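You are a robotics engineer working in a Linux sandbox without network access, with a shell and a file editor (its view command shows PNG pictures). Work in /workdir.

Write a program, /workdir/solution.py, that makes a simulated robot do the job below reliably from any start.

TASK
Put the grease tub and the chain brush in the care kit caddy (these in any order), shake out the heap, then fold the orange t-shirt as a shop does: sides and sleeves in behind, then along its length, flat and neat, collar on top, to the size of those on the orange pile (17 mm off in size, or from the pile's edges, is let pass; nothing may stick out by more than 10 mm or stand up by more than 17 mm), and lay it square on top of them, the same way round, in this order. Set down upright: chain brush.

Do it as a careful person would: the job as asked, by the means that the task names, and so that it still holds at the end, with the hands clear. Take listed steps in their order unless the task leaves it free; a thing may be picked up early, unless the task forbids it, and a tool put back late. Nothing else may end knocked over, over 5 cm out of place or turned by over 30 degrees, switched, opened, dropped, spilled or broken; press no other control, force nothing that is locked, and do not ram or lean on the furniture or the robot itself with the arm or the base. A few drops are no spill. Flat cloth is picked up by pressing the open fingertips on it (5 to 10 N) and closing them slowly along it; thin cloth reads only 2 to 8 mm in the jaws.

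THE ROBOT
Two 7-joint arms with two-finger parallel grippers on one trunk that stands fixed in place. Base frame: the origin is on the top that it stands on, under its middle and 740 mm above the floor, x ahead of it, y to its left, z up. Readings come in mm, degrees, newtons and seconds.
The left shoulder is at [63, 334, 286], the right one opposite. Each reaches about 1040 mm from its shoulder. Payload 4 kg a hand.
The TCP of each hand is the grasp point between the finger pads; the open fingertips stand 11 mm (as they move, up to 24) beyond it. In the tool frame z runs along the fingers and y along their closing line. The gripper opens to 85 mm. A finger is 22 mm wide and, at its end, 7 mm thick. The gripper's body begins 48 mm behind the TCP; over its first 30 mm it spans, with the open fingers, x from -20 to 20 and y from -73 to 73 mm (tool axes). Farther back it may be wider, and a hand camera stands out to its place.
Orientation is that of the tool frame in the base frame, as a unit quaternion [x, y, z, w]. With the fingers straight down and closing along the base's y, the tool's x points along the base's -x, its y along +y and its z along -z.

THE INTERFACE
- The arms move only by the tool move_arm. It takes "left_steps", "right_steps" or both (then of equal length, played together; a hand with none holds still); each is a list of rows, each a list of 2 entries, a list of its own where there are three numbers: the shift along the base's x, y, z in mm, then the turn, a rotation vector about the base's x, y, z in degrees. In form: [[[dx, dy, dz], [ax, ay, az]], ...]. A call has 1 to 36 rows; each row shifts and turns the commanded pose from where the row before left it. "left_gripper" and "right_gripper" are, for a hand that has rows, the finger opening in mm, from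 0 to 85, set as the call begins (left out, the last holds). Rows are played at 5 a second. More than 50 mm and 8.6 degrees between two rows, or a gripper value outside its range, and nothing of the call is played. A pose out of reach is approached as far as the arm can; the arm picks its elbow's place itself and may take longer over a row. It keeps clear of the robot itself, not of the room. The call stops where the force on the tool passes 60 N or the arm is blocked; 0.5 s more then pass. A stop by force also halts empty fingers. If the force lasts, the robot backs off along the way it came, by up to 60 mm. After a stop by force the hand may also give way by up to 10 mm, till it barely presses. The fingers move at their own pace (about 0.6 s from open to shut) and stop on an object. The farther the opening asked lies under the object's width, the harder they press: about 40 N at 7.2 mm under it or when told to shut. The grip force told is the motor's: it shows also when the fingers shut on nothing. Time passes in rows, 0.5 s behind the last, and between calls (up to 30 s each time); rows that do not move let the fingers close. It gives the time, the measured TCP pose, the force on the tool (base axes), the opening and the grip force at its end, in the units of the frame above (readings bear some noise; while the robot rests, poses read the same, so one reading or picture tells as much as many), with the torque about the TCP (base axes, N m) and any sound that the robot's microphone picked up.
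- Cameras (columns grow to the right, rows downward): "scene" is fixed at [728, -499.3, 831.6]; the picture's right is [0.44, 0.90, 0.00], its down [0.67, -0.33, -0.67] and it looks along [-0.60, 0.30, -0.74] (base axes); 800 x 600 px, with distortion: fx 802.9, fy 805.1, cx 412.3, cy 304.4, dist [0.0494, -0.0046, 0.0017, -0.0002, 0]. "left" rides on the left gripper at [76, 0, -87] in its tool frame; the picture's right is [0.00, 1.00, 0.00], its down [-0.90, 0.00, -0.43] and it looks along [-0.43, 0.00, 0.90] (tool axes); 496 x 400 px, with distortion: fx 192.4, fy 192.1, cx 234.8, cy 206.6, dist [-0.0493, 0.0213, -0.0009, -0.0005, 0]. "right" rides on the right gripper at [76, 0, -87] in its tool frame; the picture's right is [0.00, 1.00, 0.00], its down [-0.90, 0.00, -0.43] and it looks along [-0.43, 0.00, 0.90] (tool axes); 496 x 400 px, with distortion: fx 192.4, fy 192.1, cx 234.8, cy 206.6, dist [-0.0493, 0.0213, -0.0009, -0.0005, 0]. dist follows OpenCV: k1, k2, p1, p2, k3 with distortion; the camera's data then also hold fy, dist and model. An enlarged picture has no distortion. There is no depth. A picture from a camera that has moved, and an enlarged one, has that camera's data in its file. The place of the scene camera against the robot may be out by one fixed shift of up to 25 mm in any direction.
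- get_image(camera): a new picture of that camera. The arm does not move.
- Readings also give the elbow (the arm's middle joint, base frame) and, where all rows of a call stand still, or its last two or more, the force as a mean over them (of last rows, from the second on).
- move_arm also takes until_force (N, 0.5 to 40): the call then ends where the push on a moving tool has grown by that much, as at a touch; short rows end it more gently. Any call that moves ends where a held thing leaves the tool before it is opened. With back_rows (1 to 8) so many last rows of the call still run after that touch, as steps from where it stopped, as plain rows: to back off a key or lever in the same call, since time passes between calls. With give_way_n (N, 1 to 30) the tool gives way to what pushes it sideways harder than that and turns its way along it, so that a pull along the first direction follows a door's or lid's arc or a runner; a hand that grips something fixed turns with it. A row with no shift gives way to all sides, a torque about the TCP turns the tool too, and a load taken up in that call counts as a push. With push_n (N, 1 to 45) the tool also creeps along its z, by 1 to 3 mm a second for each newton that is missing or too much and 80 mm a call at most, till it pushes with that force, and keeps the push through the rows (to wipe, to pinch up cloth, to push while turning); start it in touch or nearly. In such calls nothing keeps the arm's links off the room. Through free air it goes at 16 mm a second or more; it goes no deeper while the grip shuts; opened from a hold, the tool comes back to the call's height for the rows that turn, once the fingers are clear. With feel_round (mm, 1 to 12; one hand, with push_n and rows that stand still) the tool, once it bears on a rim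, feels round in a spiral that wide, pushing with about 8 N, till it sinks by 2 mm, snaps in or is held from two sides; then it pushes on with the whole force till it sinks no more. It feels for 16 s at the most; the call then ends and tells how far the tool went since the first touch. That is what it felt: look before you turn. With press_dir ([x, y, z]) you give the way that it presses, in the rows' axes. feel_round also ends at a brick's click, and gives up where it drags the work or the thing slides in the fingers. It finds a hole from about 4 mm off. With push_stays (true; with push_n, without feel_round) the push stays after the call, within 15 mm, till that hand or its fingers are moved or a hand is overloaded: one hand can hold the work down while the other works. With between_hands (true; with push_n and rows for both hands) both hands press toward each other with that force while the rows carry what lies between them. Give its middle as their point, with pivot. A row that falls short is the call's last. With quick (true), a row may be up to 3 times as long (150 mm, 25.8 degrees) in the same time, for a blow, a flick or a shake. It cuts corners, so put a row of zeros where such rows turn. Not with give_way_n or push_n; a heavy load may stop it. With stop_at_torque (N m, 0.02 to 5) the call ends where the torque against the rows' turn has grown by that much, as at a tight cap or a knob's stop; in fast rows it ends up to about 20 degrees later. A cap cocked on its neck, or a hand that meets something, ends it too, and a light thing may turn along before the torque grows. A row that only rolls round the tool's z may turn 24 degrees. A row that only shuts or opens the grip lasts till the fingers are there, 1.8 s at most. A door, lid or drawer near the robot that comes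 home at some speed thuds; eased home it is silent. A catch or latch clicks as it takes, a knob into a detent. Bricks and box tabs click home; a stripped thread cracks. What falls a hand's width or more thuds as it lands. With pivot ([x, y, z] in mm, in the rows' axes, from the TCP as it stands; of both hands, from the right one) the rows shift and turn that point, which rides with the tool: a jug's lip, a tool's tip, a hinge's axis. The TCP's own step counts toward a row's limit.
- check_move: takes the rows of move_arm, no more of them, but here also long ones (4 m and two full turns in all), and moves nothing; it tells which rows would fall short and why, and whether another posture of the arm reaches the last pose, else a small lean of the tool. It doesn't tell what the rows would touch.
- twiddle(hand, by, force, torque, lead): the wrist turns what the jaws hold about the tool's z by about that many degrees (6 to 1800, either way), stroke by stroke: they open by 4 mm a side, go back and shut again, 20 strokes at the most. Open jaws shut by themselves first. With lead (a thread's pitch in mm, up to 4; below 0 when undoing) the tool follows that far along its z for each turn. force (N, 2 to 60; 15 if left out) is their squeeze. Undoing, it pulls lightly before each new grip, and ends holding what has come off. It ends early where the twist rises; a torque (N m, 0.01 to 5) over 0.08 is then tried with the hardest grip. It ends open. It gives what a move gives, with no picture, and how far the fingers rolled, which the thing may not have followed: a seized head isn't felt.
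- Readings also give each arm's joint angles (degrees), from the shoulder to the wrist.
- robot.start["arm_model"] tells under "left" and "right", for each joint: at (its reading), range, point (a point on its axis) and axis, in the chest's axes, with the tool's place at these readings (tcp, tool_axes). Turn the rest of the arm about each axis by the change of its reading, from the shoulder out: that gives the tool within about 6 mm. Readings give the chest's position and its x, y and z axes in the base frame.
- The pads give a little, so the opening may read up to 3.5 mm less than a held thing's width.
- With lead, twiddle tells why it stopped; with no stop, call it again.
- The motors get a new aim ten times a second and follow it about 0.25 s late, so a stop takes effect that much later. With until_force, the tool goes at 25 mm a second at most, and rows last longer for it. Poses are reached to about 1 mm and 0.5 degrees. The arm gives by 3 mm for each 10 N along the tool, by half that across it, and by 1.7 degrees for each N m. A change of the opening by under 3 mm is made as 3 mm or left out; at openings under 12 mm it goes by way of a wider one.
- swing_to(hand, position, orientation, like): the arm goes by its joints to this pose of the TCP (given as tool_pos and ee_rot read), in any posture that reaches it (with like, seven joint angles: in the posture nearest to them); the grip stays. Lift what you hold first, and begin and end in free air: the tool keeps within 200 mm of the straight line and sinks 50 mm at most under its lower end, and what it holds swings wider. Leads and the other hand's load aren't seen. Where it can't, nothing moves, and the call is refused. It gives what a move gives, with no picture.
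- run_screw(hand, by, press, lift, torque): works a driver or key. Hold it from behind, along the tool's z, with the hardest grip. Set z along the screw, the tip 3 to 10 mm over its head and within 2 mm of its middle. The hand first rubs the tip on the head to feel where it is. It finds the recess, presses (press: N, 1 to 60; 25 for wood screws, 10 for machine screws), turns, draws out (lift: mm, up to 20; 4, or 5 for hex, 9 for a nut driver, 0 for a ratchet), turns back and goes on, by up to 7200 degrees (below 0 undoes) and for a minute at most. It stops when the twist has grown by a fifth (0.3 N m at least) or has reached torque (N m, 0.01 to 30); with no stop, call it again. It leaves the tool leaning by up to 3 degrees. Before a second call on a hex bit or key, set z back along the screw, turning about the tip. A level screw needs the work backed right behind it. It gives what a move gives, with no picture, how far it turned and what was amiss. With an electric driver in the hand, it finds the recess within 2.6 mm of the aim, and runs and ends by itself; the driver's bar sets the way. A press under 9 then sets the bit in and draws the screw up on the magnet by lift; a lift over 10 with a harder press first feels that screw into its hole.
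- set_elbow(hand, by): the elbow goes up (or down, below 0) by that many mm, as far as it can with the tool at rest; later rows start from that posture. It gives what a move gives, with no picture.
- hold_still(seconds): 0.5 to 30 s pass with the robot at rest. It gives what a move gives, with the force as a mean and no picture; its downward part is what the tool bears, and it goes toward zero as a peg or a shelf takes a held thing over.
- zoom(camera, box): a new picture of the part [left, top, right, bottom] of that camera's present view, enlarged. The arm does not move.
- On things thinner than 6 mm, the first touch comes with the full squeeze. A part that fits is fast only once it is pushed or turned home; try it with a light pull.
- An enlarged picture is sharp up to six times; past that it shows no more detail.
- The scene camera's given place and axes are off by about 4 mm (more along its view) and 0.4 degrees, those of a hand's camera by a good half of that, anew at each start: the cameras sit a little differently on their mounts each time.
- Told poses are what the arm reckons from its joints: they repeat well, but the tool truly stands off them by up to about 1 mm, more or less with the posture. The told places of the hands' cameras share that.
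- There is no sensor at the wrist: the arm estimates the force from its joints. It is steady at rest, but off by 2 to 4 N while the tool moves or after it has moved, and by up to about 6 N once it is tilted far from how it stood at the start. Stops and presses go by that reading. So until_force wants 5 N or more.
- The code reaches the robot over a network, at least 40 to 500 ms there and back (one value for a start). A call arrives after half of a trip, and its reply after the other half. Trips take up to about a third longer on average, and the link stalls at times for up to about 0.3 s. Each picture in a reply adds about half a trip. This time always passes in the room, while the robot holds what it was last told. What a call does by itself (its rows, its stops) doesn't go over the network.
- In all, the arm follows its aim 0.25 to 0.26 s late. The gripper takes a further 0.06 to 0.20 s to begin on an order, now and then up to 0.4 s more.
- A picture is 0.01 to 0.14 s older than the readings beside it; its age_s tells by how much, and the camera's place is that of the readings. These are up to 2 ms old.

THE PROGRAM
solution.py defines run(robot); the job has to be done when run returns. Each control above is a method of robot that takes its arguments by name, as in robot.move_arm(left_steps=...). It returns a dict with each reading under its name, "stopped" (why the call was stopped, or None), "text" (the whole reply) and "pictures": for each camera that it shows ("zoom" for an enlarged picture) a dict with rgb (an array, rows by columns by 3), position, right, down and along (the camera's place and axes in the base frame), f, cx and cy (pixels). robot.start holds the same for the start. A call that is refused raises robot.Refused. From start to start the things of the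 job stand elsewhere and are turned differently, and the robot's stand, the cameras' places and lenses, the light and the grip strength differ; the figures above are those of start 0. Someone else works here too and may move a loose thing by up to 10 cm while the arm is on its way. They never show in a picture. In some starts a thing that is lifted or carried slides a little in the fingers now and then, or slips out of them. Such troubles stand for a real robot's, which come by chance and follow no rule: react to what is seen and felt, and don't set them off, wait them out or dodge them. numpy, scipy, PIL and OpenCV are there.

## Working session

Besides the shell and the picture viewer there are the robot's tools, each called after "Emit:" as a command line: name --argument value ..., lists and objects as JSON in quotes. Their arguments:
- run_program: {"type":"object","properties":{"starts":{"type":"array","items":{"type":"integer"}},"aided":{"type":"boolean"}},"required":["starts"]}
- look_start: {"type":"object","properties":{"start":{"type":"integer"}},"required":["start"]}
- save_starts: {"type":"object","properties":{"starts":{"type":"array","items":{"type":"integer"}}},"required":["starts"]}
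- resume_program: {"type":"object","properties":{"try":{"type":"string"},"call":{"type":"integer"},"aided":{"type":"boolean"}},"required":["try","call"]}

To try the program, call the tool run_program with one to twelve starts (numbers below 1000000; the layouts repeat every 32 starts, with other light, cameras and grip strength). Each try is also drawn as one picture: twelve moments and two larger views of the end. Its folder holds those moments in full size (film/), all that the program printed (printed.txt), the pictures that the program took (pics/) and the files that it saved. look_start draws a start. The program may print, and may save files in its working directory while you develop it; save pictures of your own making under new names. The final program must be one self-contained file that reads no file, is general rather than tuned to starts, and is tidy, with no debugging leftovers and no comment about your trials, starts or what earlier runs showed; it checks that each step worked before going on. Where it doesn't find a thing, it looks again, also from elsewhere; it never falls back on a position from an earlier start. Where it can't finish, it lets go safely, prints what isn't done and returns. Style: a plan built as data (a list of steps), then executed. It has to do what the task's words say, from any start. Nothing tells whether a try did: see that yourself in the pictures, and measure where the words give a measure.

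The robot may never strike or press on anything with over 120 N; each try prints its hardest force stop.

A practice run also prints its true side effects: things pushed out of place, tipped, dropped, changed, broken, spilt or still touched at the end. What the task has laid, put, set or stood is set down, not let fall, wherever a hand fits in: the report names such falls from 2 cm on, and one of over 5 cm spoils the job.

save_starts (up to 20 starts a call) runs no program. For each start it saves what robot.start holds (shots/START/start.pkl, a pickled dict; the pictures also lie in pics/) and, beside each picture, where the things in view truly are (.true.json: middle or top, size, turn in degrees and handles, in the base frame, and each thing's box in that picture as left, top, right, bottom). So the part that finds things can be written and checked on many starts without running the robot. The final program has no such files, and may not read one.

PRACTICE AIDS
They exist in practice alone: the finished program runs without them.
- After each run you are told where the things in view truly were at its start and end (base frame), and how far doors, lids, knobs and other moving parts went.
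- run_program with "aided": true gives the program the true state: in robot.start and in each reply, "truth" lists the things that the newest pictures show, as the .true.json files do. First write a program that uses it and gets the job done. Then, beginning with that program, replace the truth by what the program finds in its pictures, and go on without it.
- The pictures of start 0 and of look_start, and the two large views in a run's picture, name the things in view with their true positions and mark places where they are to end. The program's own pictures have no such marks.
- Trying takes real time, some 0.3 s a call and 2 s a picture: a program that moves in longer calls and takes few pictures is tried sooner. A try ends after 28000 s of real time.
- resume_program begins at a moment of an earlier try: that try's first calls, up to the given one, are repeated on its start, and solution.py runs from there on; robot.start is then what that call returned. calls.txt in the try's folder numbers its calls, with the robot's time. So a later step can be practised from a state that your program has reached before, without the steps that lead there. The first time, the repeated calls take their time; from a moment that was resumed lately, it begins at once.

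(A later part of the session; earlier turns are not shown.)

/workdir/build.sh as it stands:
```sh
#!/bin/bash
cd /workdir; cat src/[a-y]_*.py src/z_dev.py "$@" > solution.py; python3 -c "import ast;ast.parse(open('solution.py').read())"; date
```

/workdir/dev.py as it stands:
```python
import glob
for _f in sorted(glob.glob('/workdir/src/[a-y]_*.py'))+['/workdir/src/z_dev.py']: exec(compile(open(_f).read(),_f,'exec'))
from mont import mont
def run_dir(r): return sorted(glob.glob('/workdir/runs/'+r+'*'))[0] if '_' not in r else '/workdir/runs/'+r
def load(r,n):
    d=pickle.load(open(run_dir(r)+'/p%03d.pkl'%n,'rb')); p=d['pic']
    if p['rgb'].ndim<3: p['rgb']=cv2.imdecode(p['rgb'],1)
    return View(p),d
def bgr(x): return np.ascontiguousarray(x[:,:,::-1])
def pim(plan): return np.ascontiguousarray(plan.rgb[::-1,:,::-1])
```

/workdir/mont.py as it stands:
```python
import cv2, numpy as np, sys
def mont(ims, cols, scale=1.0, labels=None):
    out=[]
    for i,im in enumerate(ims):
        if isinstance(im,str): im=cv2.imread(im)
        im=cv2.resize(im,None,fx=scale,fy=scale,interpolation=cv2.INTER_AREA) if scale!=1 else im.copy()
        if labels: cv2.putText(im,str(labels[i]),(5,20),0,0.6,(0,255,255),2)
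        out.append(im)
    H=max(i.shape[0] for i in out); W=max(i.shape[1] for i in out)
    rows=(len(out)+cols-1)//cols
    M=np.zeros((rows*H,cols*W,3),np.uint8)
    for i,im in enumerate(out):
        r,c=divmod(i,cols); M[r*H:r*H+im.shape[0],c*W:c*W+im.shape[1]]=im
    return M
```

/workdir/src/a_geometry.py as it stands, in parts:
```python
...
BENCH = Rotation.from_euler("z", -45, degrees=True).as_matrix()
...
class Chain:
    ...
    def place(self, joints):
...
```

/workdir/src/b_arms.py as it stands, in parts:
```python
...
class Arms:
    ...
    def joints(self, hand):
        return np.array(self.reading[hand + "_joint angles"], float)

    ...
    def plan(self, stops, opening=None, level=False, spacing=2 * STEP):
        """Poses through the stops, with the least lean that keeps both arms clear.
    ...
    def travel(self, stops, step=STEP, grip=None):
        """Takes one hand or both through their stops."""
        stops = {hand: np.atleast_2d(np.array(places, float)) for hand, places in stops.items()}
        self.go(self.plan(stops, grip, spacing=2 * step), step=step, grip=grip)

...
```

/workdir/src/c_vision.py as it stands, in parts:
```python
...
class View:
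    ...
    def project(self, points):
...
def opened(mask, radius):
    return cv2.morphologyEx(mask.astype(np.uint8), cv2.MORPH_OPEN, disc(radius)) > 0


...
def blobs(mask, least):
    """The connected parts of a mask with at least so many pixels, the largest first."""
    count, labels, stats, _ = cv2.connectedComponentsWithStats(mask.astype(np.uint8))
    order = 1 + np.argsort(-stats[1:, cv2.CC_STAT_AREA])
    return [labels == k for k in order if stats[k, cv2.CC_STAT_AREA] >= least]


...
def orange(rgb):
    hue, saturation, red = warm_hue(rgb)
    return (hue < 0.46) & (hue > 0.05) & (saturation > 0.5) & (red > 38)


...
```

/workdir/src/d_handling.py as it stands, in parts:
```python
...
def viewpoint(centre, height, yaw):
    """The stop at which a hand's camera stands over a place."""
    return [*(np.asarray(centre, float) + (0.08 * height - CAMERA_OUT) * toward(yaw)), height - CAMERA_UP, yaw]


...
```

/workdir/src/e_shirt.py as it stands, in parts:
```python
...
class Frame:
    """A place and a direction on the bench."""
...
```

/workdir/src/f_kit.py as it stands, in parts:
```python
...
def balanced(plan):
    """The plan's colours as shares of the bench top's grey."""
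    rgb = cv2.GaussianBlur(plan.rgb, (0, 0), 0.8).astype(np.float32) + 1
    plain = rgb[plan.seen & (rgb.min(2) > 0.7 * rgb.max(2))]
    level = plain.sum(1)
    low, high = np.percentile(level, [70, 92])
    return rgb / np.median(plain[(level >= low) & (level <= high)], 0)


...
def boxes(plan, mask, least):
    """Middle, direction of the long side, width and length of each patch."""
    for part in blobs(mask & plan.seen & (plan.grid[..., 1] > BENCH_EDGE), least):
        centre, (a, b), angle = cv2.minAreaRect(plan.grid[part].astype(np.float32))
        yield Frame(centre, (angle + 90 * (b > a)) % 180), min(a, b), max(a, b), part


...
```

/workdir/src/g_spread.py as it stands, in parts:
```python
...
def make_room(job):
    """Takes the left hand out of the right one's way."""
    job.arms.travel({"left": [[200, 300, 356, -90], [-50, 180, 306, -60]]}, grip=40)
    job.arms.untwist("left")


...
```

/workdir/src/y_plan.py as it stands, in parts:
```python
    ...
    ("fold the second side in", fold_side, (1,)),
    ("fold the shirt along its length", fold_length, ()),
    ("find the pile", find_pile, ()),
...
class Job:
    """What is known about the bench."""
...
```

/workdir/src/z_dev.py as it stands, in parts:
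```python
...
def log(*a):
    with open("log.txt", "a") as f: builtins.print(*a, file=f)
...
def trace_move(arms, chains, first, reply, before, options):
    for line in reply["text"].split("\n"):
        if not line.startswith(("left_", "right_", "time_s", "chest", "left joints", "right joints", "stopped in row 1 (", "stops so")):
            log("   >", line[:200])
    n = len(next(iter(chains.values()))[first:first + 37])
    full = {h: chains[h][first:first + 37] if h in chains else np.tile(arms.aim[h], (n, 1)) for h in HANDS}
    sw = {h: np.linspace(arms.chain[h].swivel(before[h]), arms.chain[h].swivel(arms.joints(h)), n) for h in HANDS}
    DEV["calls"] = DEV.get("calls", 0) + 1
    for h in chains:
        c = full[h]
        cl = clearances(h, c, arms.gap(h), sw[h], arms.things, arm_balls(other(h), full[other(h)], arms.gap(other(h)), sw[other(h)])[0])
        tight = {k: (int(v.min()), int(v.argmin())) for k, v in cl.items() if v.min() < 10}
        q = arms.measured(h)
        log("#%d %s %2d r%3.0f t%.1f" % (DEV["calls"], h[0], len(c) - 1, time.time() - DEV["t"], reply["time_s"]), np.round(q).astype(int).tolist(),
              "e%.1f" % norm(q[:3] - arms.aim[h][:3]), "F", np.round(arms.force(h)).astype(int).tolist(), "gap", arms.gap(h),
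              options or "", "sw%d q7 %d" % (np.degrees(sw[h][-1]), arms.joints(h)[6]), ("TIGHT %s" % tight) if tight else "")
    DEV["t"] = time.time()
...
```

View /workdir/runs/030_start1/film.png

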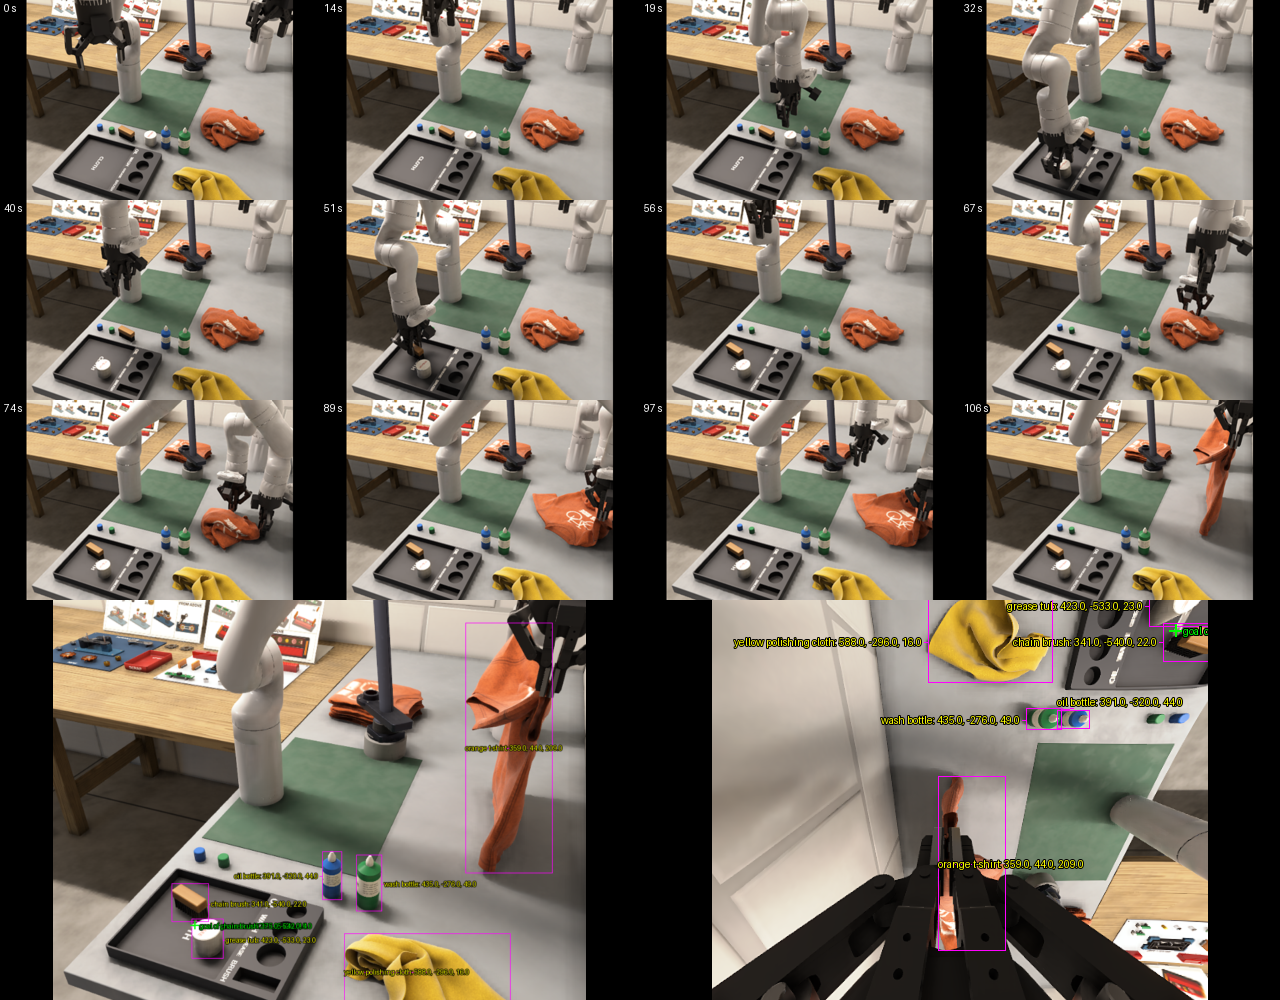

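```bash
cd /workdir && for s in 0 1 2 3 4 8 9 11 13 16 17; do echo "$s $(grep -c 'swing left' runs/030_start$s/log.txt) $(sed -n 2,3p runs/030_start$s/log.txt | cut -c1-90 | tr '\n' ' ')"; grep -A1 -B3 "leant" runs/030_start$s/log.txt | cut -c1-100 | head -0;  grep "^#[0-9]* l" runs/030_start$s/log.txt | grep -A2 "2 r.*\[1[0-9][0-9], 1[0-9][0-9], [0-9], [4-8][0-9]," | cut -c1-130 | head -3; done
sed -i 's|"sw%d q7 %d" % (np.degrees(sw\[h\]\[-1\]), arms.joints(h)\[6\])|"sw%d" % np.degrees(sw[h][-1]), "q", " ".join("%d" % j for j in arms.joints(h))|' src/z_dev.py
cat > ex10.py <<'E'


def run(robot):
    job = Job(robot); arms = job.arms
    make_room(job)
    arms.travel({"right": [440, 100, 300, 60]})
    for stops in ([[246, 224, 150, -10]], [[60, 260, 476, 0], [60, 120, 476, 0]], [[60, 380, 176, 0], [70, 385, 120, 0]], [viewpoint((140, 150), 330, -60)], [[140, 142, 150, 65]]):
        arms.travel({"left": stops})
    for q in np.linspace([140, 142, 150, 65], [-30, 290, 406, 0], 9)[1:]:
        arms.travel({"left": q})
        log("   elbow", (BENCH.T @ arms.reading["left_elbow"]).round(), arms.chain["left"].place(arms.joints("left"))[2][3].round())
E
./build.sh ex10.py
```

```text
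0 1 #1 l 14 r  4 t3.6 [-51, 180, 306, -60, 0, 0] e0.6 F [1, 1, 0] gap 40.5  sw-15 q7 39  #2 swing left [ 49. -21. -18. 117.  -6.  83.  40.] [ 76. -20.  -2. 117.  -0.  82.  27.] 5. 
#67 l  2 r 21 t162.7 [136, 167, 3, 58, 0, 0] e3.1 F [-1, 0, 4] gap 3.2  sw-9 q7 -46 
#68 l 13 r 28 t165.7 [20, 253, 327, 18, 0, -3] e100.8 F [-1, 0, -1] gap 3.2  sw20 q7 -38 
1 1 #1 l 14 r  3 t3.7 [-50, 180, 306, -60, 0, 0] e0.6 F [0, -1, 0] gap 40.5  sw-24 q7 49  #2 swing left [ 33. -23. -26. 117. -10.  84.  49.] [ 75. -20.  -2. 117.  -1.  82.  28.] 6. 
#49 l  2 r 22 t101.9 [140, 140, 2, 65, 0, 0] e2.7 F [0, 0, 8] gap 3.7  sw-10 q7 -59 
#50 l 14 r 39 t106.0 [17, 251, 334, 19, 0, -3] e94.7 F [1, 0, 2] gap 3.7  sw18 q7 -36 
2 3 #1 l 14 r  2 t3.6 [-51, 180, 307, -60, 0, 0] e0.7 F [0, -1, 0] gap 40.3  sw-12 q7 37  == find the care kit call 1 pic 0 
#49 l  2 r 68 t110.0 [140, 159, 2, 61, 0, 0] e2.6 F [-1, -1, 6] gap 4.1  sw-1 q7 -74 
#50 l 12 r 43 t113.3 [-29, 290, 406, 0, 0, 0] e1.0 F [-1, -1, -1] gap 4.1  sw16 q7 -9 
#51 l  6 r 25 t115.6 [-29, 289, 406, 0, 0, 0] e1.1 F [-2, 0, 0] gap 4.1 {'quick': True} sw15 q7 -9 TIGHT {'wall': (6, 1)}
3 1 #1 l 14 r  4 t3.7 [-51, 181, 306, -60, 0, 0] e0.8 F [1, 2, 3] gap 40.3  sw-23 q7 48  #2 swing left [ 35. -23. -25. 117. -10.  84.  48.] [ 75. -20.  -2. 117.  -1.  82.  28.] 6. 
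#70 l  2 r 20 t184.7 [144, 164, 2, 58, 0, 0] e2.6 F [-1, 2, 5] gap 3.2  sw-9 q7 -50 
#71 l 13 r 52 t188.1 [7, 264, 349, 12, 0, -1] e72.4 F [0, 2, 0] gap 3.2  sw20 q7 -32 
4 4 #1 l 14 r  2 t3.4 [-50, 180, 306, -60, 0, 0] e0.1 F [-1, 0, 1] gap 40.5  sw-13 q7 37  == find the care kit call 1 pic 0 
#56 l  2 r 25 t125.1 [151, 154, 2, 65, 0, 0] e2.7 F [-2, -1, 6] gap 3.6  sw-3 q7 -74 
#57 l 12 r 37 t128.2 [-30, 290, 406, 0, 0, 0] e0.4 F [0, 1, 0] gap 3.6  sw20 q7 -12 
#58 l  6 r 28 t130.6 [-30, 289, 406, 0, 0, 0] e0.7 F [0, 1, -1] gap 3.6 {'quick': True} sw19 q7 -12 TIGHT {'wall': (-7, 1)}
8 1 #1 l 14 r  3 t3.6 [-51, 180, 306, -60, 0, 0] e0.8 F [-1, 2, -1] gap 40.3  sw-16 q7 41  #2 swing left [ 47. -21. -19. 117.  -7.  83.  41.] [ 76. -19.  -2. 117.  -0.  82.  28.] 5. 
#50 l  2 r 76 t107.7 [147, 160, 2, 62, 0, 0] e2.7 F [-2, 3, 9] gap 4.4  sw-10 q7 -53 
#51 l 13 r 44 t111.7 [17, 257, 337, 17, 0, -4] e90.0 F [-1, 2, 1] gap 4.1  sw18 q7 -33 
9 3 #1 l 14 r  3 t3.6 [-51, 181, 306, -60, 0, 0] e1.3 F [0, 0, 0] gap 40.3  sw-13 q7 38  == find the care kit call 1 pic 0 
#50 l  2 r 28 t101.0 [145, 149, 2, 66, 0, 0] e2.7 F [-1, 0, 8] gap 3.6  sw-2 q7 -78 
#51 l 16 r 47 t105.1 [-31, 291, 406, 0, 0, 0] e2.0 F [-1, 0, -1] gap 3.6  sw18 q7 -10 
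#52 l  6 r 27 t107.4 [-31, 290, 406, 0, 0, 0] e0.8 F [-1, -2, 0] gap 3.6 {'quick': True} sw18 q7 -11 TIGHT {'wall': (-2, 3)}
11 0 #1 l 14 r  2 t3.5 [-49, 180, 306, -60, 1, 0] e0.9 F [1, 0, 1] gap 40.3  sw-9 q7 34  == find the care kit call 1 pic 0 
#51 l  2 r 24 t117.5 [146, 166, 2, 67, 0, 0] e3.1 F [1, 1, 6] gap 3.6  sw-4 q7 -71 
#52 l 16 r 51 t121.5 [-30, 290, 407, 0, 0, 0] e0.7 F [1, 0, 0] gap 3.6  sw22 q7 -15 
#53 l  6 r 32 t124.6 [-30, 290, 407, 0, 0, 0] e0.8 F [2, 1, -2] gap 3.6 {'quick': True} sw21 q7 -14 TIGHT {'wall': (-17, 1)}
13 1 #1 l 14 r  4 t3.5 [-50, 180, 306, -60, 0, 0] e0.3 F [2, -1, 0] gap 40.2  sw-37 q7 61  #2 swing left [ 13. -28. -34. 116. -15.  87.  62.] [ 76. -20.  -1. 117.  -1.  82.  28.] 7. 
#61 l  2 r 79 t134.9 [158, 155, 2, 65, 0, 0] e2.9 F [0, 0, 9] gap 3.5  sw-14 q7 -51 
#62 l 14 r 38 t138.7 [44, 239, 301, 26, 3, -4] e138.6 F [1, -2, 0] gap 3.5  sw17 q7 -45 
16 0 #1 l 14 r  4 t3.6 [-50, 181, 306, -60, 0, 0] e0.8 F [1, 1, 2] gap 40.5  sw-12 q7 37  == find the care kit call 1 pic 0 
#68 l  2 r 53 t174.7 [135, 162, 2, 62, 0, 0] e2.8 F [-1, 0, 9] gap 3.9  sw-3 q7 -69 
#69 l 12 r 33 t178.0 [-30, 290, 406, 0, 0, 0] e0.6 F [-1, 0, 1] gap 3.9  sw22 q7 -15 
#70 l  6 r 42 t180.9 [-30, 290, 407, 0, 0, 0] e0.7 F [-2, 1, 1] gap 3.9 {'quick': True} sw21 q7 -14 TIGHT {'wall': (-18, 1)}
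17 3 #1 l 14 r  2 t3.4 [-50, 180, 306, -60, 0, 0] e0.6 F [0, -1, 0] gap 40.3  sw-13 q7 37  == find the care kit call 1 pic 0 
#49 l  2 r 26 t91.8 [131, 167, 2, 59, 0, 0] e2.8 F [-2, -1, 6] gap 3.7  sw0 q7 -71 
#50 l 12 r 45 t95.0 [-30, 290, 406, 0, 0, 0] e0.5 F [-1, -2, -2] gap 3.3  sw15 q7 -9 
#51 l  6 r 32 t97.2 [-30, 289, 406, 0, 0, 0] e0.6 F [-1, 0, -1] gap 3.3 {'quick': True} sw14 q7 -8 
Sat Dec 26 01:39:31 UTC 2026
```

Emit:
run_program --starts '[1]' --aided true

```text
start 1: the program crashed; ended at 38 s after 16 calls; force stops 0; side effects: none; picture: runs/031_start1/film.png
truly, at the start (base frame, mm): grease tub middle [354.0, -359.0, 19.0], turned -55.0 degrees; care kit caddy top [375.0, -542.0, 4.0], turned -45.0 degrees; chain brush middle [296.0, -424.0, 18.0], turned -60.0 degrees; orange t-shirt middle [402.0, -88.0, 22.0], its own corners (two of the hem, then the upper outer ends) [[354.0, -59.0, 3.0], [409.0, -89.0, 2.0], [368.0, -150.0, 1.0], [473.0, 12.0, 2.0]], the middle of its top edge [457.0, -107.0, 2.0], 22% lying open; care kit caddy middle [405.0, -511.0, 11.0], turned -45.0 degrees; oil bottle middle [391.0, -320.0, 44.0], turned -45.0 degrees; bottle cap middle [248.0, -463.0, 10.0], turned -45.0 degrees; wash bottle middle [435.0, -276.0, 49.0], turned -45.0 degrees; bottle cap middle [214.0, -497.0, 10.0], turned -45.0 degrees; yellow polishing cloth middle [588.0, -296.0, 16.0], its own corners [[612.0, -311.0, 1.0], [546.0, -372.0, 1.0], [654.0, -355.0, 48.0], [689.0, -218.0, 1.0]], 27% lying open
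truly, at the end (base frame, mm): grease tub middle [354.0, -359.0, 19.0], turned -55.0 degrees; care kit caddy top [375.0, -542.0, 4.0], turned -45.0 degrees; chain brush middle [296.0, -424.0, 18.0], turned -60.0 degrees; orange t-shirt middle [402.0, -88.0, 22.0], its own corners (two of the hem, then the upper outer ends) [[354.0, -59.0, 3.0], [409.0, -89.0, 2.0], [368.0, -150.0, 1.0], [473.0, 12.0, 2.0]], the middle of its top edge [457.0, -107.0, 2.0], 22% lying open; wash bottle middle [435.0, -276.0, 49.0], turned -45.0 degrees; oil bottle middle [391.0, -320.0, 44.0], turned -45.0 degrees; yellow polishing cloth middle [588.0, -296.0, 16.0], its own corners [[612.0, -311.0, 1.0], [546.0, -372.0, 1.0], [654.0, -355.0, 48.0], [689.0, -218.0, 1.0]], 27% lying open; care kit caddy middle [405.0, -511.0, 11.0], turned -45.0 degrees; bottle cap middle [248.0, -463.0, 10.0], turned -45.0 degrees; bottle cap middle [214.0, -497.0, 10.0], turned -45.0 degrees
Traceback (most recent call last):
  File "solution.py", line 1315, in run
    arms.travel({"left": q})
    ~~~~~~~~~~~^^^^^^^^^^^^^
  File "solution.py", line 317, in travel
    self.go(self.plan(stops, grip, spacing=2 * step), step=step, grip=grip)
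    ~~~~~~~^^^^^^^^^^^^^^^^^^^^^^^^^^^^^^^^^^^^^^^^^^^^^^^^^^^^^^^^^^^^^^^^
  File "solution.py", line 365, in go
    raise Trouble(reply["stopped"] or "a pose was out of reach")
<run_path>.Trouble: stopped in row 2 (left hand): the arm was blocked (upper arm on something outside); the commanded pose is now the measured one
```

```bash
cd /workdir && cut -c1-170 runs/031_start1/log.txt
```

```text
#1 l 14 r  2 t3.7 [-50, 180, 306, -60, 0, 0] e0.6 F [0, -1, 0] gap 40.5  sw-24 q 32 -23 -26 116 -9 84 49 
#2 swing left [ 33. -23. -26. 117. -10.  84.  49.] [ 75. -20.  -2. 117.  -1.  82.  28.] 6.5 [-0.2  0.   0.   0.   0.1 -0. ]  gap 40.5
#3 r 28 r  5 t12.9 [439, 101, 301, 60, 0, 0] e1.2 F [1, 0, 1] gap 85.1  sw0 q 20 3 5 99 0 76 0 
#4 l  8 r  2 t15.4 [247, 224, 150, -10, 0, 0] e0.5 F [2, -1, 0] gap 40.5  sw-6 q 61 26 14 99 -7 55 10 
#5 l 14 r  2 t19.1 [60, 120, 476, 0, 0, 0] e0.3 F [2, -1, 0] gap 40.5  sw0 q 72 0 -3 71 0 109 -31 
#6 l 12 r  2 t22.4 [70, 385, 120, 0, 0, 8] e0.5 F [1, -1, 1] gap 40.5  sw-5 q 52 10 25 132 5 35 13 
#7 l  9 r  1 t24.9 [115, 193, 219, -60, 0, 0] e0.2 F [2, 0, 3] gap 40.5  sw0 q 63 5 3 113 0 61 45 
#8 l 16 r  2 t28.9 [140, 142, 151, 65, 0, 0] e0.8 F [2, -1, 0] gap 40.5  sw-6 q 84 16 22 115 -8 49 -77 
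#9 l  1 r  1 t29.8 [118, 162, 182, 57, 0, 0] e1.2 F [2, -1, 2] gap 40.5  sw-4 q 83 10 21 116 -5 54 -70 
   elbow [-127.  232.  699.] [-127.  232.  700.]
#10 l  1 r  0 t30.7 [98, 178, 214, 49, 0, 0] e0.7 F [3, -1, 2] gap 40.5  sw-1 q 82 4 21 116 -2 59 -64 
   elbow [-162.  261.  705.] [-162.  261.  706.]
#11 l  1 r  1 t31.6 [76, 197, 247, 41, 0, 0] e1.0 F [1, -1, 1] gap 40.5  sw0 q 81 -2 20 115 0 66 -57 
   elbow [-198.  288.  706.] [-198.  288.  707.]
#12 l  1 r  1 t32.5 [55, 217, 278, 32, 0, 0] e0.9 F [1, -2, 2] gap 40.5  sw3 q 81 -7 20 114 2 72 -49 
   elbow [-230.  312.  703.] [-231.  312.  703.]
#13 l  1 r  1 t33.5 [34, 234, 309, 24, 0, 0] e0.6 F [2, -2, 1] gap 40.5  sw8 q 85 -13 23 112 5 80 -42 
   elbow [-258.  340.  696.] [-258.  340.  696.]
#14 l  1 r  1 t34.4 [13, 253, 342, 16, 0, 0] e0.4 F [1, -1, 0] gap 40.5  sw14 q 85 -17 22 108 6 87 -35 
   elbow [-284.  363.  687.] [-284.  363.  687.]
#15 l  2 r  1 t35.5 [-9, 271, 374, 8, -3, -2] e0.4 F [2, -2, 0] gap 40.5  sw20 q 88 -20 27 103 6 96 -24 
   elbow [-290.  376.  682.] [-290.  376.  682.]
   > the left upper arm leant on something, up to 52 N
   > hardest press of base, trunk or arm so far: 46 N
   > stopped in row 2 (left hand): the arm was blocked (upper arm on something outside); the commanded pose is now the measured one
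#16 l  2 r  1 t37.5 [-15, 279, 384, 5, -3, -4] e29.0 F [1, 0, 1] gap 40.5  sw22 q 84 -20 27 102 5 98 -17 
```

```bash
cd /workdir && grep -A12 "== put the chain" runs/030_start0/log.txt | head -14 | cut -c1-150; grep -A30 "== open the heap" runs/030_start6/log.txt | cut -c1-190 | grep -v pic | tail -12; ls runs/030_start6/*.jpg; python3 - <<'E'
from dev import *
ims=[bgr(load('030_start0',6)[0].rgb),bgr(load('030_start3',6)[0].rgb),cv2.imread(glob.glob('runs/030_start6/d*heap.jpg')[0])]
ims=[cv2.resize(i,None,fx=400/i.shape[0],fy=400/i.shape[0]) for i in ims]
cv2.imwrite('v/a.png',np.hstack(ims))
E
```

```text
== put the chain brush in the caddy call 17 pic 5
#18 r 27 r  7 t40.1 [370, -27, 165, -95, -7, -24] e2.1 F [-2, 0, 4] gap 40.1  sw56 q7 -106 
#19 swing right [-105.  -46.  -88.  120.  -26.   82. -107.] [  21.   14.   -1.  121.    4.   69. -164.] 46.5 [ 0.1  0.7 -0.   0.   0.1  0.1]  gap 40.1
#20 r  2 r  8 t47.5 [360, -63, 85, -95, -6, -23] e1.3 F [0, 2, 3] gap 40.1  sw0 q7 -164 
#21 pic 6 right  [[95, 221, 3], [156, 232, 2], [163, 158, 1], [144, 351, 2], [205, 247, 2]] open 0.22 top 65.0
hover chain brush [351. -93.  12. -95.  -6. -23.] None
TROUBLE the chain brush is no longer where it was seen
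#22 r  2 r  1 t48.7 [359, -62, 85, -95, -6, -23] e0.4 F [0, 1, 4] gap 40.1  sw0 q7 -164 
#23 r  2 r  1 t49.7 [368, -30, 158, -95, -6, -23] e0.4 F [-1, 1, 1] gap 40.1  sw0 q7 -163 
#24 r 27 r  6 t55.8 [490, -77, 360, 90, 0, 0] e1.2 F [-1, 0, 0] gap 40.1  sw-28 q7 38 
#25 swing right [ 52. -20.  47. 102.  14.  91.  39.] [-16. -10.   2. 101.   0.  89.  62.] 59.6 [ 0.1 -0.1  0.1 -0.1 -0.2  0.1]  gap 40.1
#26 pic 7 right  [[95, 221, 3], [156, 232, 2], [163, 158, 1], [144, 351, 2], [205, 247, 2]] open 0.22 top 65.0
#27 pic 8 right zoom [[95, 221, 3], [156, 232, 2], [163, 158, 1], [144, 351, 2], [205, 247, 2]] open 0.22 top 65.0
--
#37 r  9 r  3 t74.5 [349, 250, 250, 100, 0, 0] e0.5 F [-1, 1, 0] gap 40.8  sw-7 q7 13 
#37 l  9 r  3 t74.5 [124, 210, 150, -7, 0, 0] e0.4 F [-1, 0, 1] gap 40.5  sw4 q7 -9 
#38 l  7 r  9 t76.7 [125, 210, 1, -7, 0, 0] e1.9 F [0, 0, 6] gap 40.8  sw4 q7 -17 
#39 l  2 r 23 t79.2 [126, 210, 3, -7, 0, 0] e3.7 F [0, 0, 9] gap 4.8  sw4 q7 -17 
#40 l  6 r 25 t81.3 [114, 211, 12, -7, -4, 7] e0.5 F [0, -1, 0] gap 4.5  sw1 q7 -23 
#40 r  6 r 25 t81.3 [187, 328, 100, 101, 0, 0] e1.0 F [0, 1, 0] gap 40.8  sw-11 q7 -7 
#41 r  5 r 28 t83.1 [185, 328, 2, 101, 0, 0] e2.7 F [2, 3, 6] gap 33.9  sw-10 q7 -9 
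#42 r  2 r127 t89.0 [186, 328, 3, 102, 0, 0] e3.6 F [2, 3, 7] gap 6.3  sw-10 q7 -9 
   > stopped in row 4 (right hand): the held thing left the tool; the commanded pose is now the measured one
#43 l 22 r 33 t90.6 [108, 217, 100, -6, 0, 2] e391.3 F [-1, 0, 1] gap 4.5  sw2 q7 -14 
#43 r 22 r 33 t90.6 [214, 312, 107, 94, 0, 0] e451.2 F [2, 2, 0] gap 0.0  sw-9 q7 -11 
TROUBLE stopped in row 4 (right hand): the held thing left the tool; the commanded pose is now the measured one
runs/030_start6/d011_heap.jpg
```

View /workdir/v/a.png

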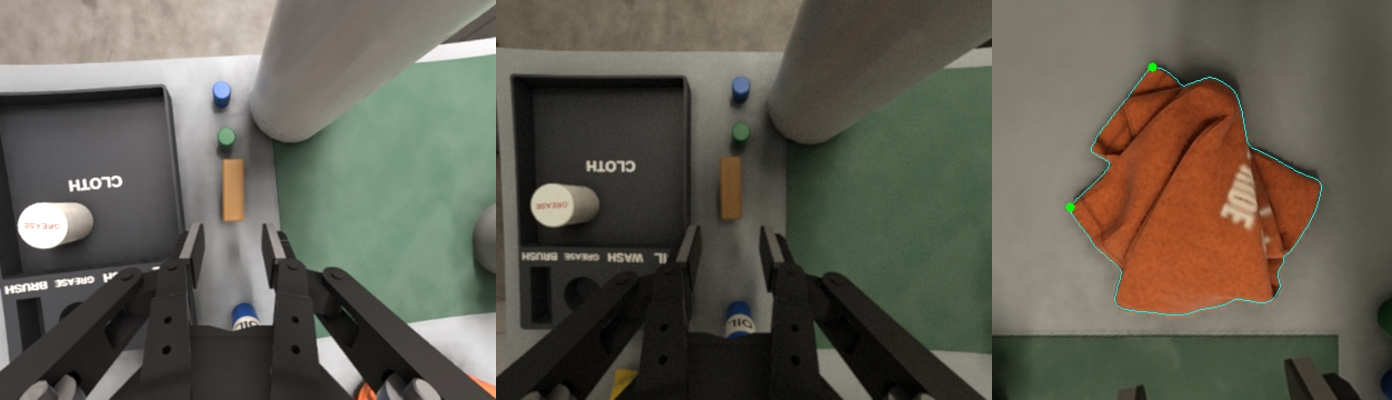

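```bash
cd /workdir && python3 - <<'E'
from dev import *
ims=[]
for r in ('030_start0','030_start3'):
    v,d=load(r,6); c=np.array([353,-94]); plan=v.plan(c-130,c+130,35); col=balanced(plan)
    print(col[130,130],col[110,130],col[150,130])
    r,g,b=cv2.split(col); hue=(g-b)/np.maximum(r-b,.01)
    wood=opened((r - b > 0.22 * r) & (r > 0.35) & (hue > 0.36) & (hue < 0.74), 3)
    print([(f.origin.round(),round(w),round(l)) for f,w,l,_ in boxes(plan,wood,300)])
    for part in blobs(wood, 500): wood[part] = r[part] > 0.82 * np.percentile(r[part], 70)
    print([(f.origin.round(),round(w),round(l)) for f,w,l,_ in boxes(plan,opened(wood,2),300)])
    ims+= [pim(plan),np.dstack([wood[::-1].astype(np.uint8)*255]*3)]
cv2.imwrite('v/a.png',np.hstack(ims))
E
```

```text
[1.3571428 0.9220779 0.7007299] [1.3071429  0.8831169  0.66423357] [1.4214286  0.96103895 0.71532845]
[]
[]
[0.9879518  0.70652175 0.63013697] [0.96385545 0.70652175 0.6849315 ] [1.0963856  0.76086956 0.65753424]
[]
[]
```

View /workdir/v/a.png

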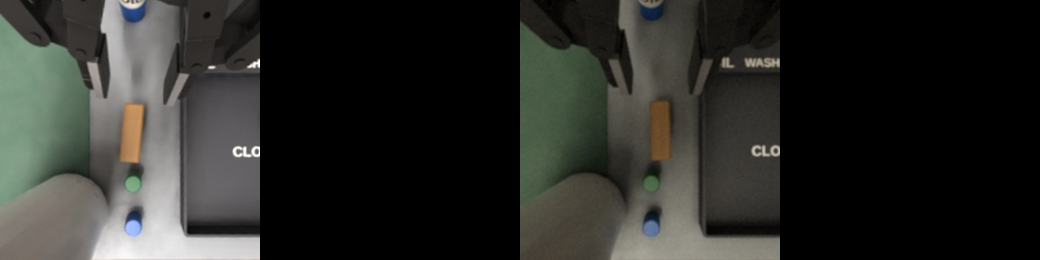

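```bash
cd /workdir && python3 - <<'E'
s=open('src/f_kit.py').read()
s=s.replace("plain = rgb[plan.seen & (rgb.min(2) > 0.7 * rgb.max(2))]","plain = rgb[plan.seen & (rgb.min(2) > 0.7 * rgb.max(2)) & (rgb[..., 1] < 1.09 * rgb.mean(2))]").replace("(hue > 0.36)","(hue > 0.3)")
open('src/f_kit.py','w').write(s)
E
python3 t6.py 028 029 030 | tail -12; for s in 2 4 9 17; do echo $s; grep -h "^==\|^frame\|^grips\|^pile\|^package\|^variant\|^hem" runs/030_start$s/log.txt | tail -19 | sed 's/== //; s/the shirt //' | tr '\n' ';'; echo; ls runs/030_start$s/p0*.pkl | tail -1; done
```

```text
029_start24 5 ca [ 4. 10.] 0.49 gr [3. 3.] [0.5  0.13] ch [2. 2.] 
029_start24 8 ca [ 4. 12.] 0.49 gr [4. 3.] [0.5  0.11] ch [3. 2.] 
030_start4 2 ca [-4.  8.] 0.47 gr [-4.  2.] [0.5  0.13] ch [-6.  1.] 
030_start4 3 gr [-3. -4.] [0.5 0.1]
030_start4 5 ca [-4.  9.] 0.49 gr [-4.  1.] [0.5  0.11] ch [-5.  0.] 
030_start4 6 ch [ -2. -32.] 
030_start4 8 ch [ 3. -4.] 
care kit caddy True 100 [-0.2  6.4] [2.5 1.9] t 0.28 (np.float32(0.4), np.float32(0.5))
grease tub True 100 [-0.3  0.5] [2.3 1.5] t 0.21 (array([0.25, 0.09]), array([0.5 , 0.18]))
grease tub False 27 [-0.  -0.1] [1.6 1.8] t 0.06 (array([0.25, 0.1 ]), array([0.5 , 0.23]))
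chain brush True 100 [-0.5  0.3] [2.1 1.7] t 0.05 
chain brush False 32 [ 0.1 -2.1] [2.  5.6] t 0.01 
2
put the chain brush in the caddy call 16 pic 5;open the heap call 29 pic 8;shake by its sleeves call 43 pic 11;shake by its hem call 53 pic 13;hem span 313.8260310710024;lay face down call 62 pic 15;frame [381. 147.] -15.3 misfit [3.  4.9 7.8];fold the first side in call 69 pic 17;grips -1 [[157.0, -421.0], [221.0, -137.0]];fold the second side in call 77 pic 19;grips 1 [[144.0, -409.0], [207.0, -110.0]];fold along its length call 85 pic 21;grips [[72.0, -433.0], [-60.0, -444.0]] [ 96. -84.];find the pile call 94 pic 23;pile [-208.  129.] 66.5 2.6;lay on the pile call 103 pic 26;package -1.0 -224.0 [-101.  100.] 2.0;variant 0;look at the pile call 114 pic 26;
runs/030_start2/p032.pkl
4
put the chain brush in the caddy call 17 pic 5;open the heap call 36 pic 10;shake by its sleeves call 50 pic 13;shake by its hem call 60 pic 15;hem span 303.11673814628654;lay face down call 69 pic 17;frame [374. 146.] -14.6 misfit [ 2.9  7.1 12.8];fold the first side in call 76 pic 19;grips -1 [[151.0, -399.0], [190.0, -86.0]];fold the second side in call 84 pic 21;grips 1 [[132.0, -389.0], [215.0, -119.0]];fold along its length call 93 pic 23;grips [[53.0, -418.0], [-66.0, -431.0]] [ 77. -90.];find the pile call 102 pic 25;pile [-253.   23.] 92.4 1.7;lay on the pile call 111 pic 28;package -2.0 -221.0 [-93.  89.] -15.0;variant 2;look at the pile call 122 pic 28;
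runs/030_start4/p034.pkl
9
put the chain brush in the caddy call 17 pic 5;open the heap call 29 pic 8;shake by its sleeves call 44 pic 11;shake by its hem call 54 pic 13;hem span 308.79784829417304;lay face down call 63 pic 15;frame [368. 156.] -13.6 misfit [2.5 3.3 4.7];fold the first side in call 70 pic 17;grips -1 [[157.0, -412.0], [187.0, -91.0]];fold the second side in call 78 pic 19;grips 1 [[135.0, -410.0], [216.0, -119.0]];fold along its length call 86 pic 21;grips [[59.0, -440.0], [-67.0, -438.0]] [ 83. -91.];find the pile call 95 pic 23;pile [-290.  106.] 74.7 1.4;lay on the pile call 104 pic 26;package 7.0 -220.0 [-88. 102.] -4.0;variant 2;look at the pile call 115 pic 26;
runs/030_start9/p032.pkl
17
put the chain brush in the caddy call 16 pic 5;open the heap call 28 pic 8;shake by its sleeves call 43 pic 11;shake by its hem call 53 pic 13;hem span 311.2722451889985;lay face down call 61 pic 15;frame [457. 131.] -18.3 misfit [ 1.3  4.6 13.4];fold the first side in call 68 pic 17;grips -1 [[151.0, -417.0], [213.0, -109.0]];fold the second side in call 76 pic 19;grips 1 [[143.0, -416.0], [184.0, -129.0]];fold along its length call 84 pic 21;grips [[70.0, -437.0], [-56.0, -445.0]] [ 94. -80.];find the pile call 93 pic 23;pile [-250.  108.] 113.3 1.5;lay on the pile call 102 pic 26;package 1.0 -217.0 [-99.  98.] -2.0;variant 2;look at the pile call 113 pic 26;
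runs/030_start17/p032.pkl
```

```bash
cd /workdir && cat > stages.py <<'E'
"stages.py RUN scale which starts... : the shirt before the named steps (in its own frame), and the end on the pile"
from dev import *
import sys,re
run_,sc,which=sys.argv[1],float(sys.argv[2]),sys.argv[3]
dirs=[d for d in sorted(glob.glob('runs/%s_start*'%run_),key=lambda d:int(d.split('start')[1])) if len(sys.argv)<5 or d.split('start')[1] in sys.argv[4:]]
def flat(v,F,x0,x1,y0,y1,z):
    X,Y=np.meshgrid(np.arange(x1,x0,-sc),np.arange(y1,y0,-sc)); P=F.place(X,Y)
    px=v.project(np.dstack([P,np.full_like(X,z)])).astype(np.float32); im=cv2.GaussianBlur(v.rgb,(0,0),0.4*sc); im=bgr(cv2.remap(im,px[...,0],px[...,1],cv2.INTER_LINEAR))
    m=orange(im[:,:,::-1]); g=200/max(np.median(im[...,2][m]) if m.any() else 200,60)
    return np.clip(im*g,0,255).astype(np.uint8),(lambda x,y:(int((x1-x)/sc),int((y1-y)/sc)))
def pile_frame(r,n):
    for m in range(n,0,-1):
        ts=[t for t in load(r,m)[1]['truth'] or [] if t['name'].startswith('folded') and t['centre'][2]>45]
        if ts: return Frame((BENCH.T@ts[0]['centre'])[:2],135+ts[0]['yaw'])
rows=[]
for d in dirs:
    r=d[5:]; L=open(d+'/log.txt').read(); S=[eval(l) for l in open(d+'/states.txt')]
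    pics={m[0]:int(m[1]) for m in re.findall(r'== (.*) call \d+ pic (\d+)',L)}; st={s['name']:s for s in S}
    ims=[]
    for key,name,box,z in (('a','fold the first side in',(-270,270,-470,30),6),('b','fold the second side in',(-130,270,-470,30),8),('c','fold the shirt along its length',(-130,130,-470,30),10),('d','find the pile',(-130,130,-260,30),16)):
        if key in which and name in pics and pics[name]:
            im,px=flat(load(r,pics[name])[0],Frame(*st[name]['shirt']),*box,z)
            cv2.rectangle(im,px(92,-2),px(-92,-224),(255,255,0),1); ims.append(im)
    if 'e' in which:
        last=len(glob.glob(d+'/p0*.pkl')); F=pile_frame(r,last)
        if F and last>5 and load(r,last)[1]['aim']['left'][0]<-80:
            im,px=flat(load(r,last-4)[0],F,-150,150,-160,150,78); cv2.rectangle(im,px(92,108),px(-92,-114),(255,255,0),1); ims.append(im)
    if ims:
        h=max(i.shape[0] for i in ims); row=np.hstack([np.pad(i,((0,h-i.shape[0]),(0,2),(0,0))) for i in ims]); cv2.putText(row,r.split('start')[1],(3,16),0,0.6,(0,255,255),2); rows.append(row)
w=max(r.shape[1] for r in rows); h=max(r.shape[0] for r in rows); rows=[np.pad(r,((0,h+2-r.shape[0]),(0,w-r.shape[1]),(0,0))) for r in rows]
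n=max(1,min(len(rows),1750//w)); rows+=[rows[0]*0]*(-len(rows)%n)
cv2.imwrite('v/a.png',np.vstack([np.hstack(rows[i:i+n]) for i in range(0,len(rows),n)]))
E
python3 stages.py 030 1.4 abcde 2 4 9 17
```

```text
(no output)
```

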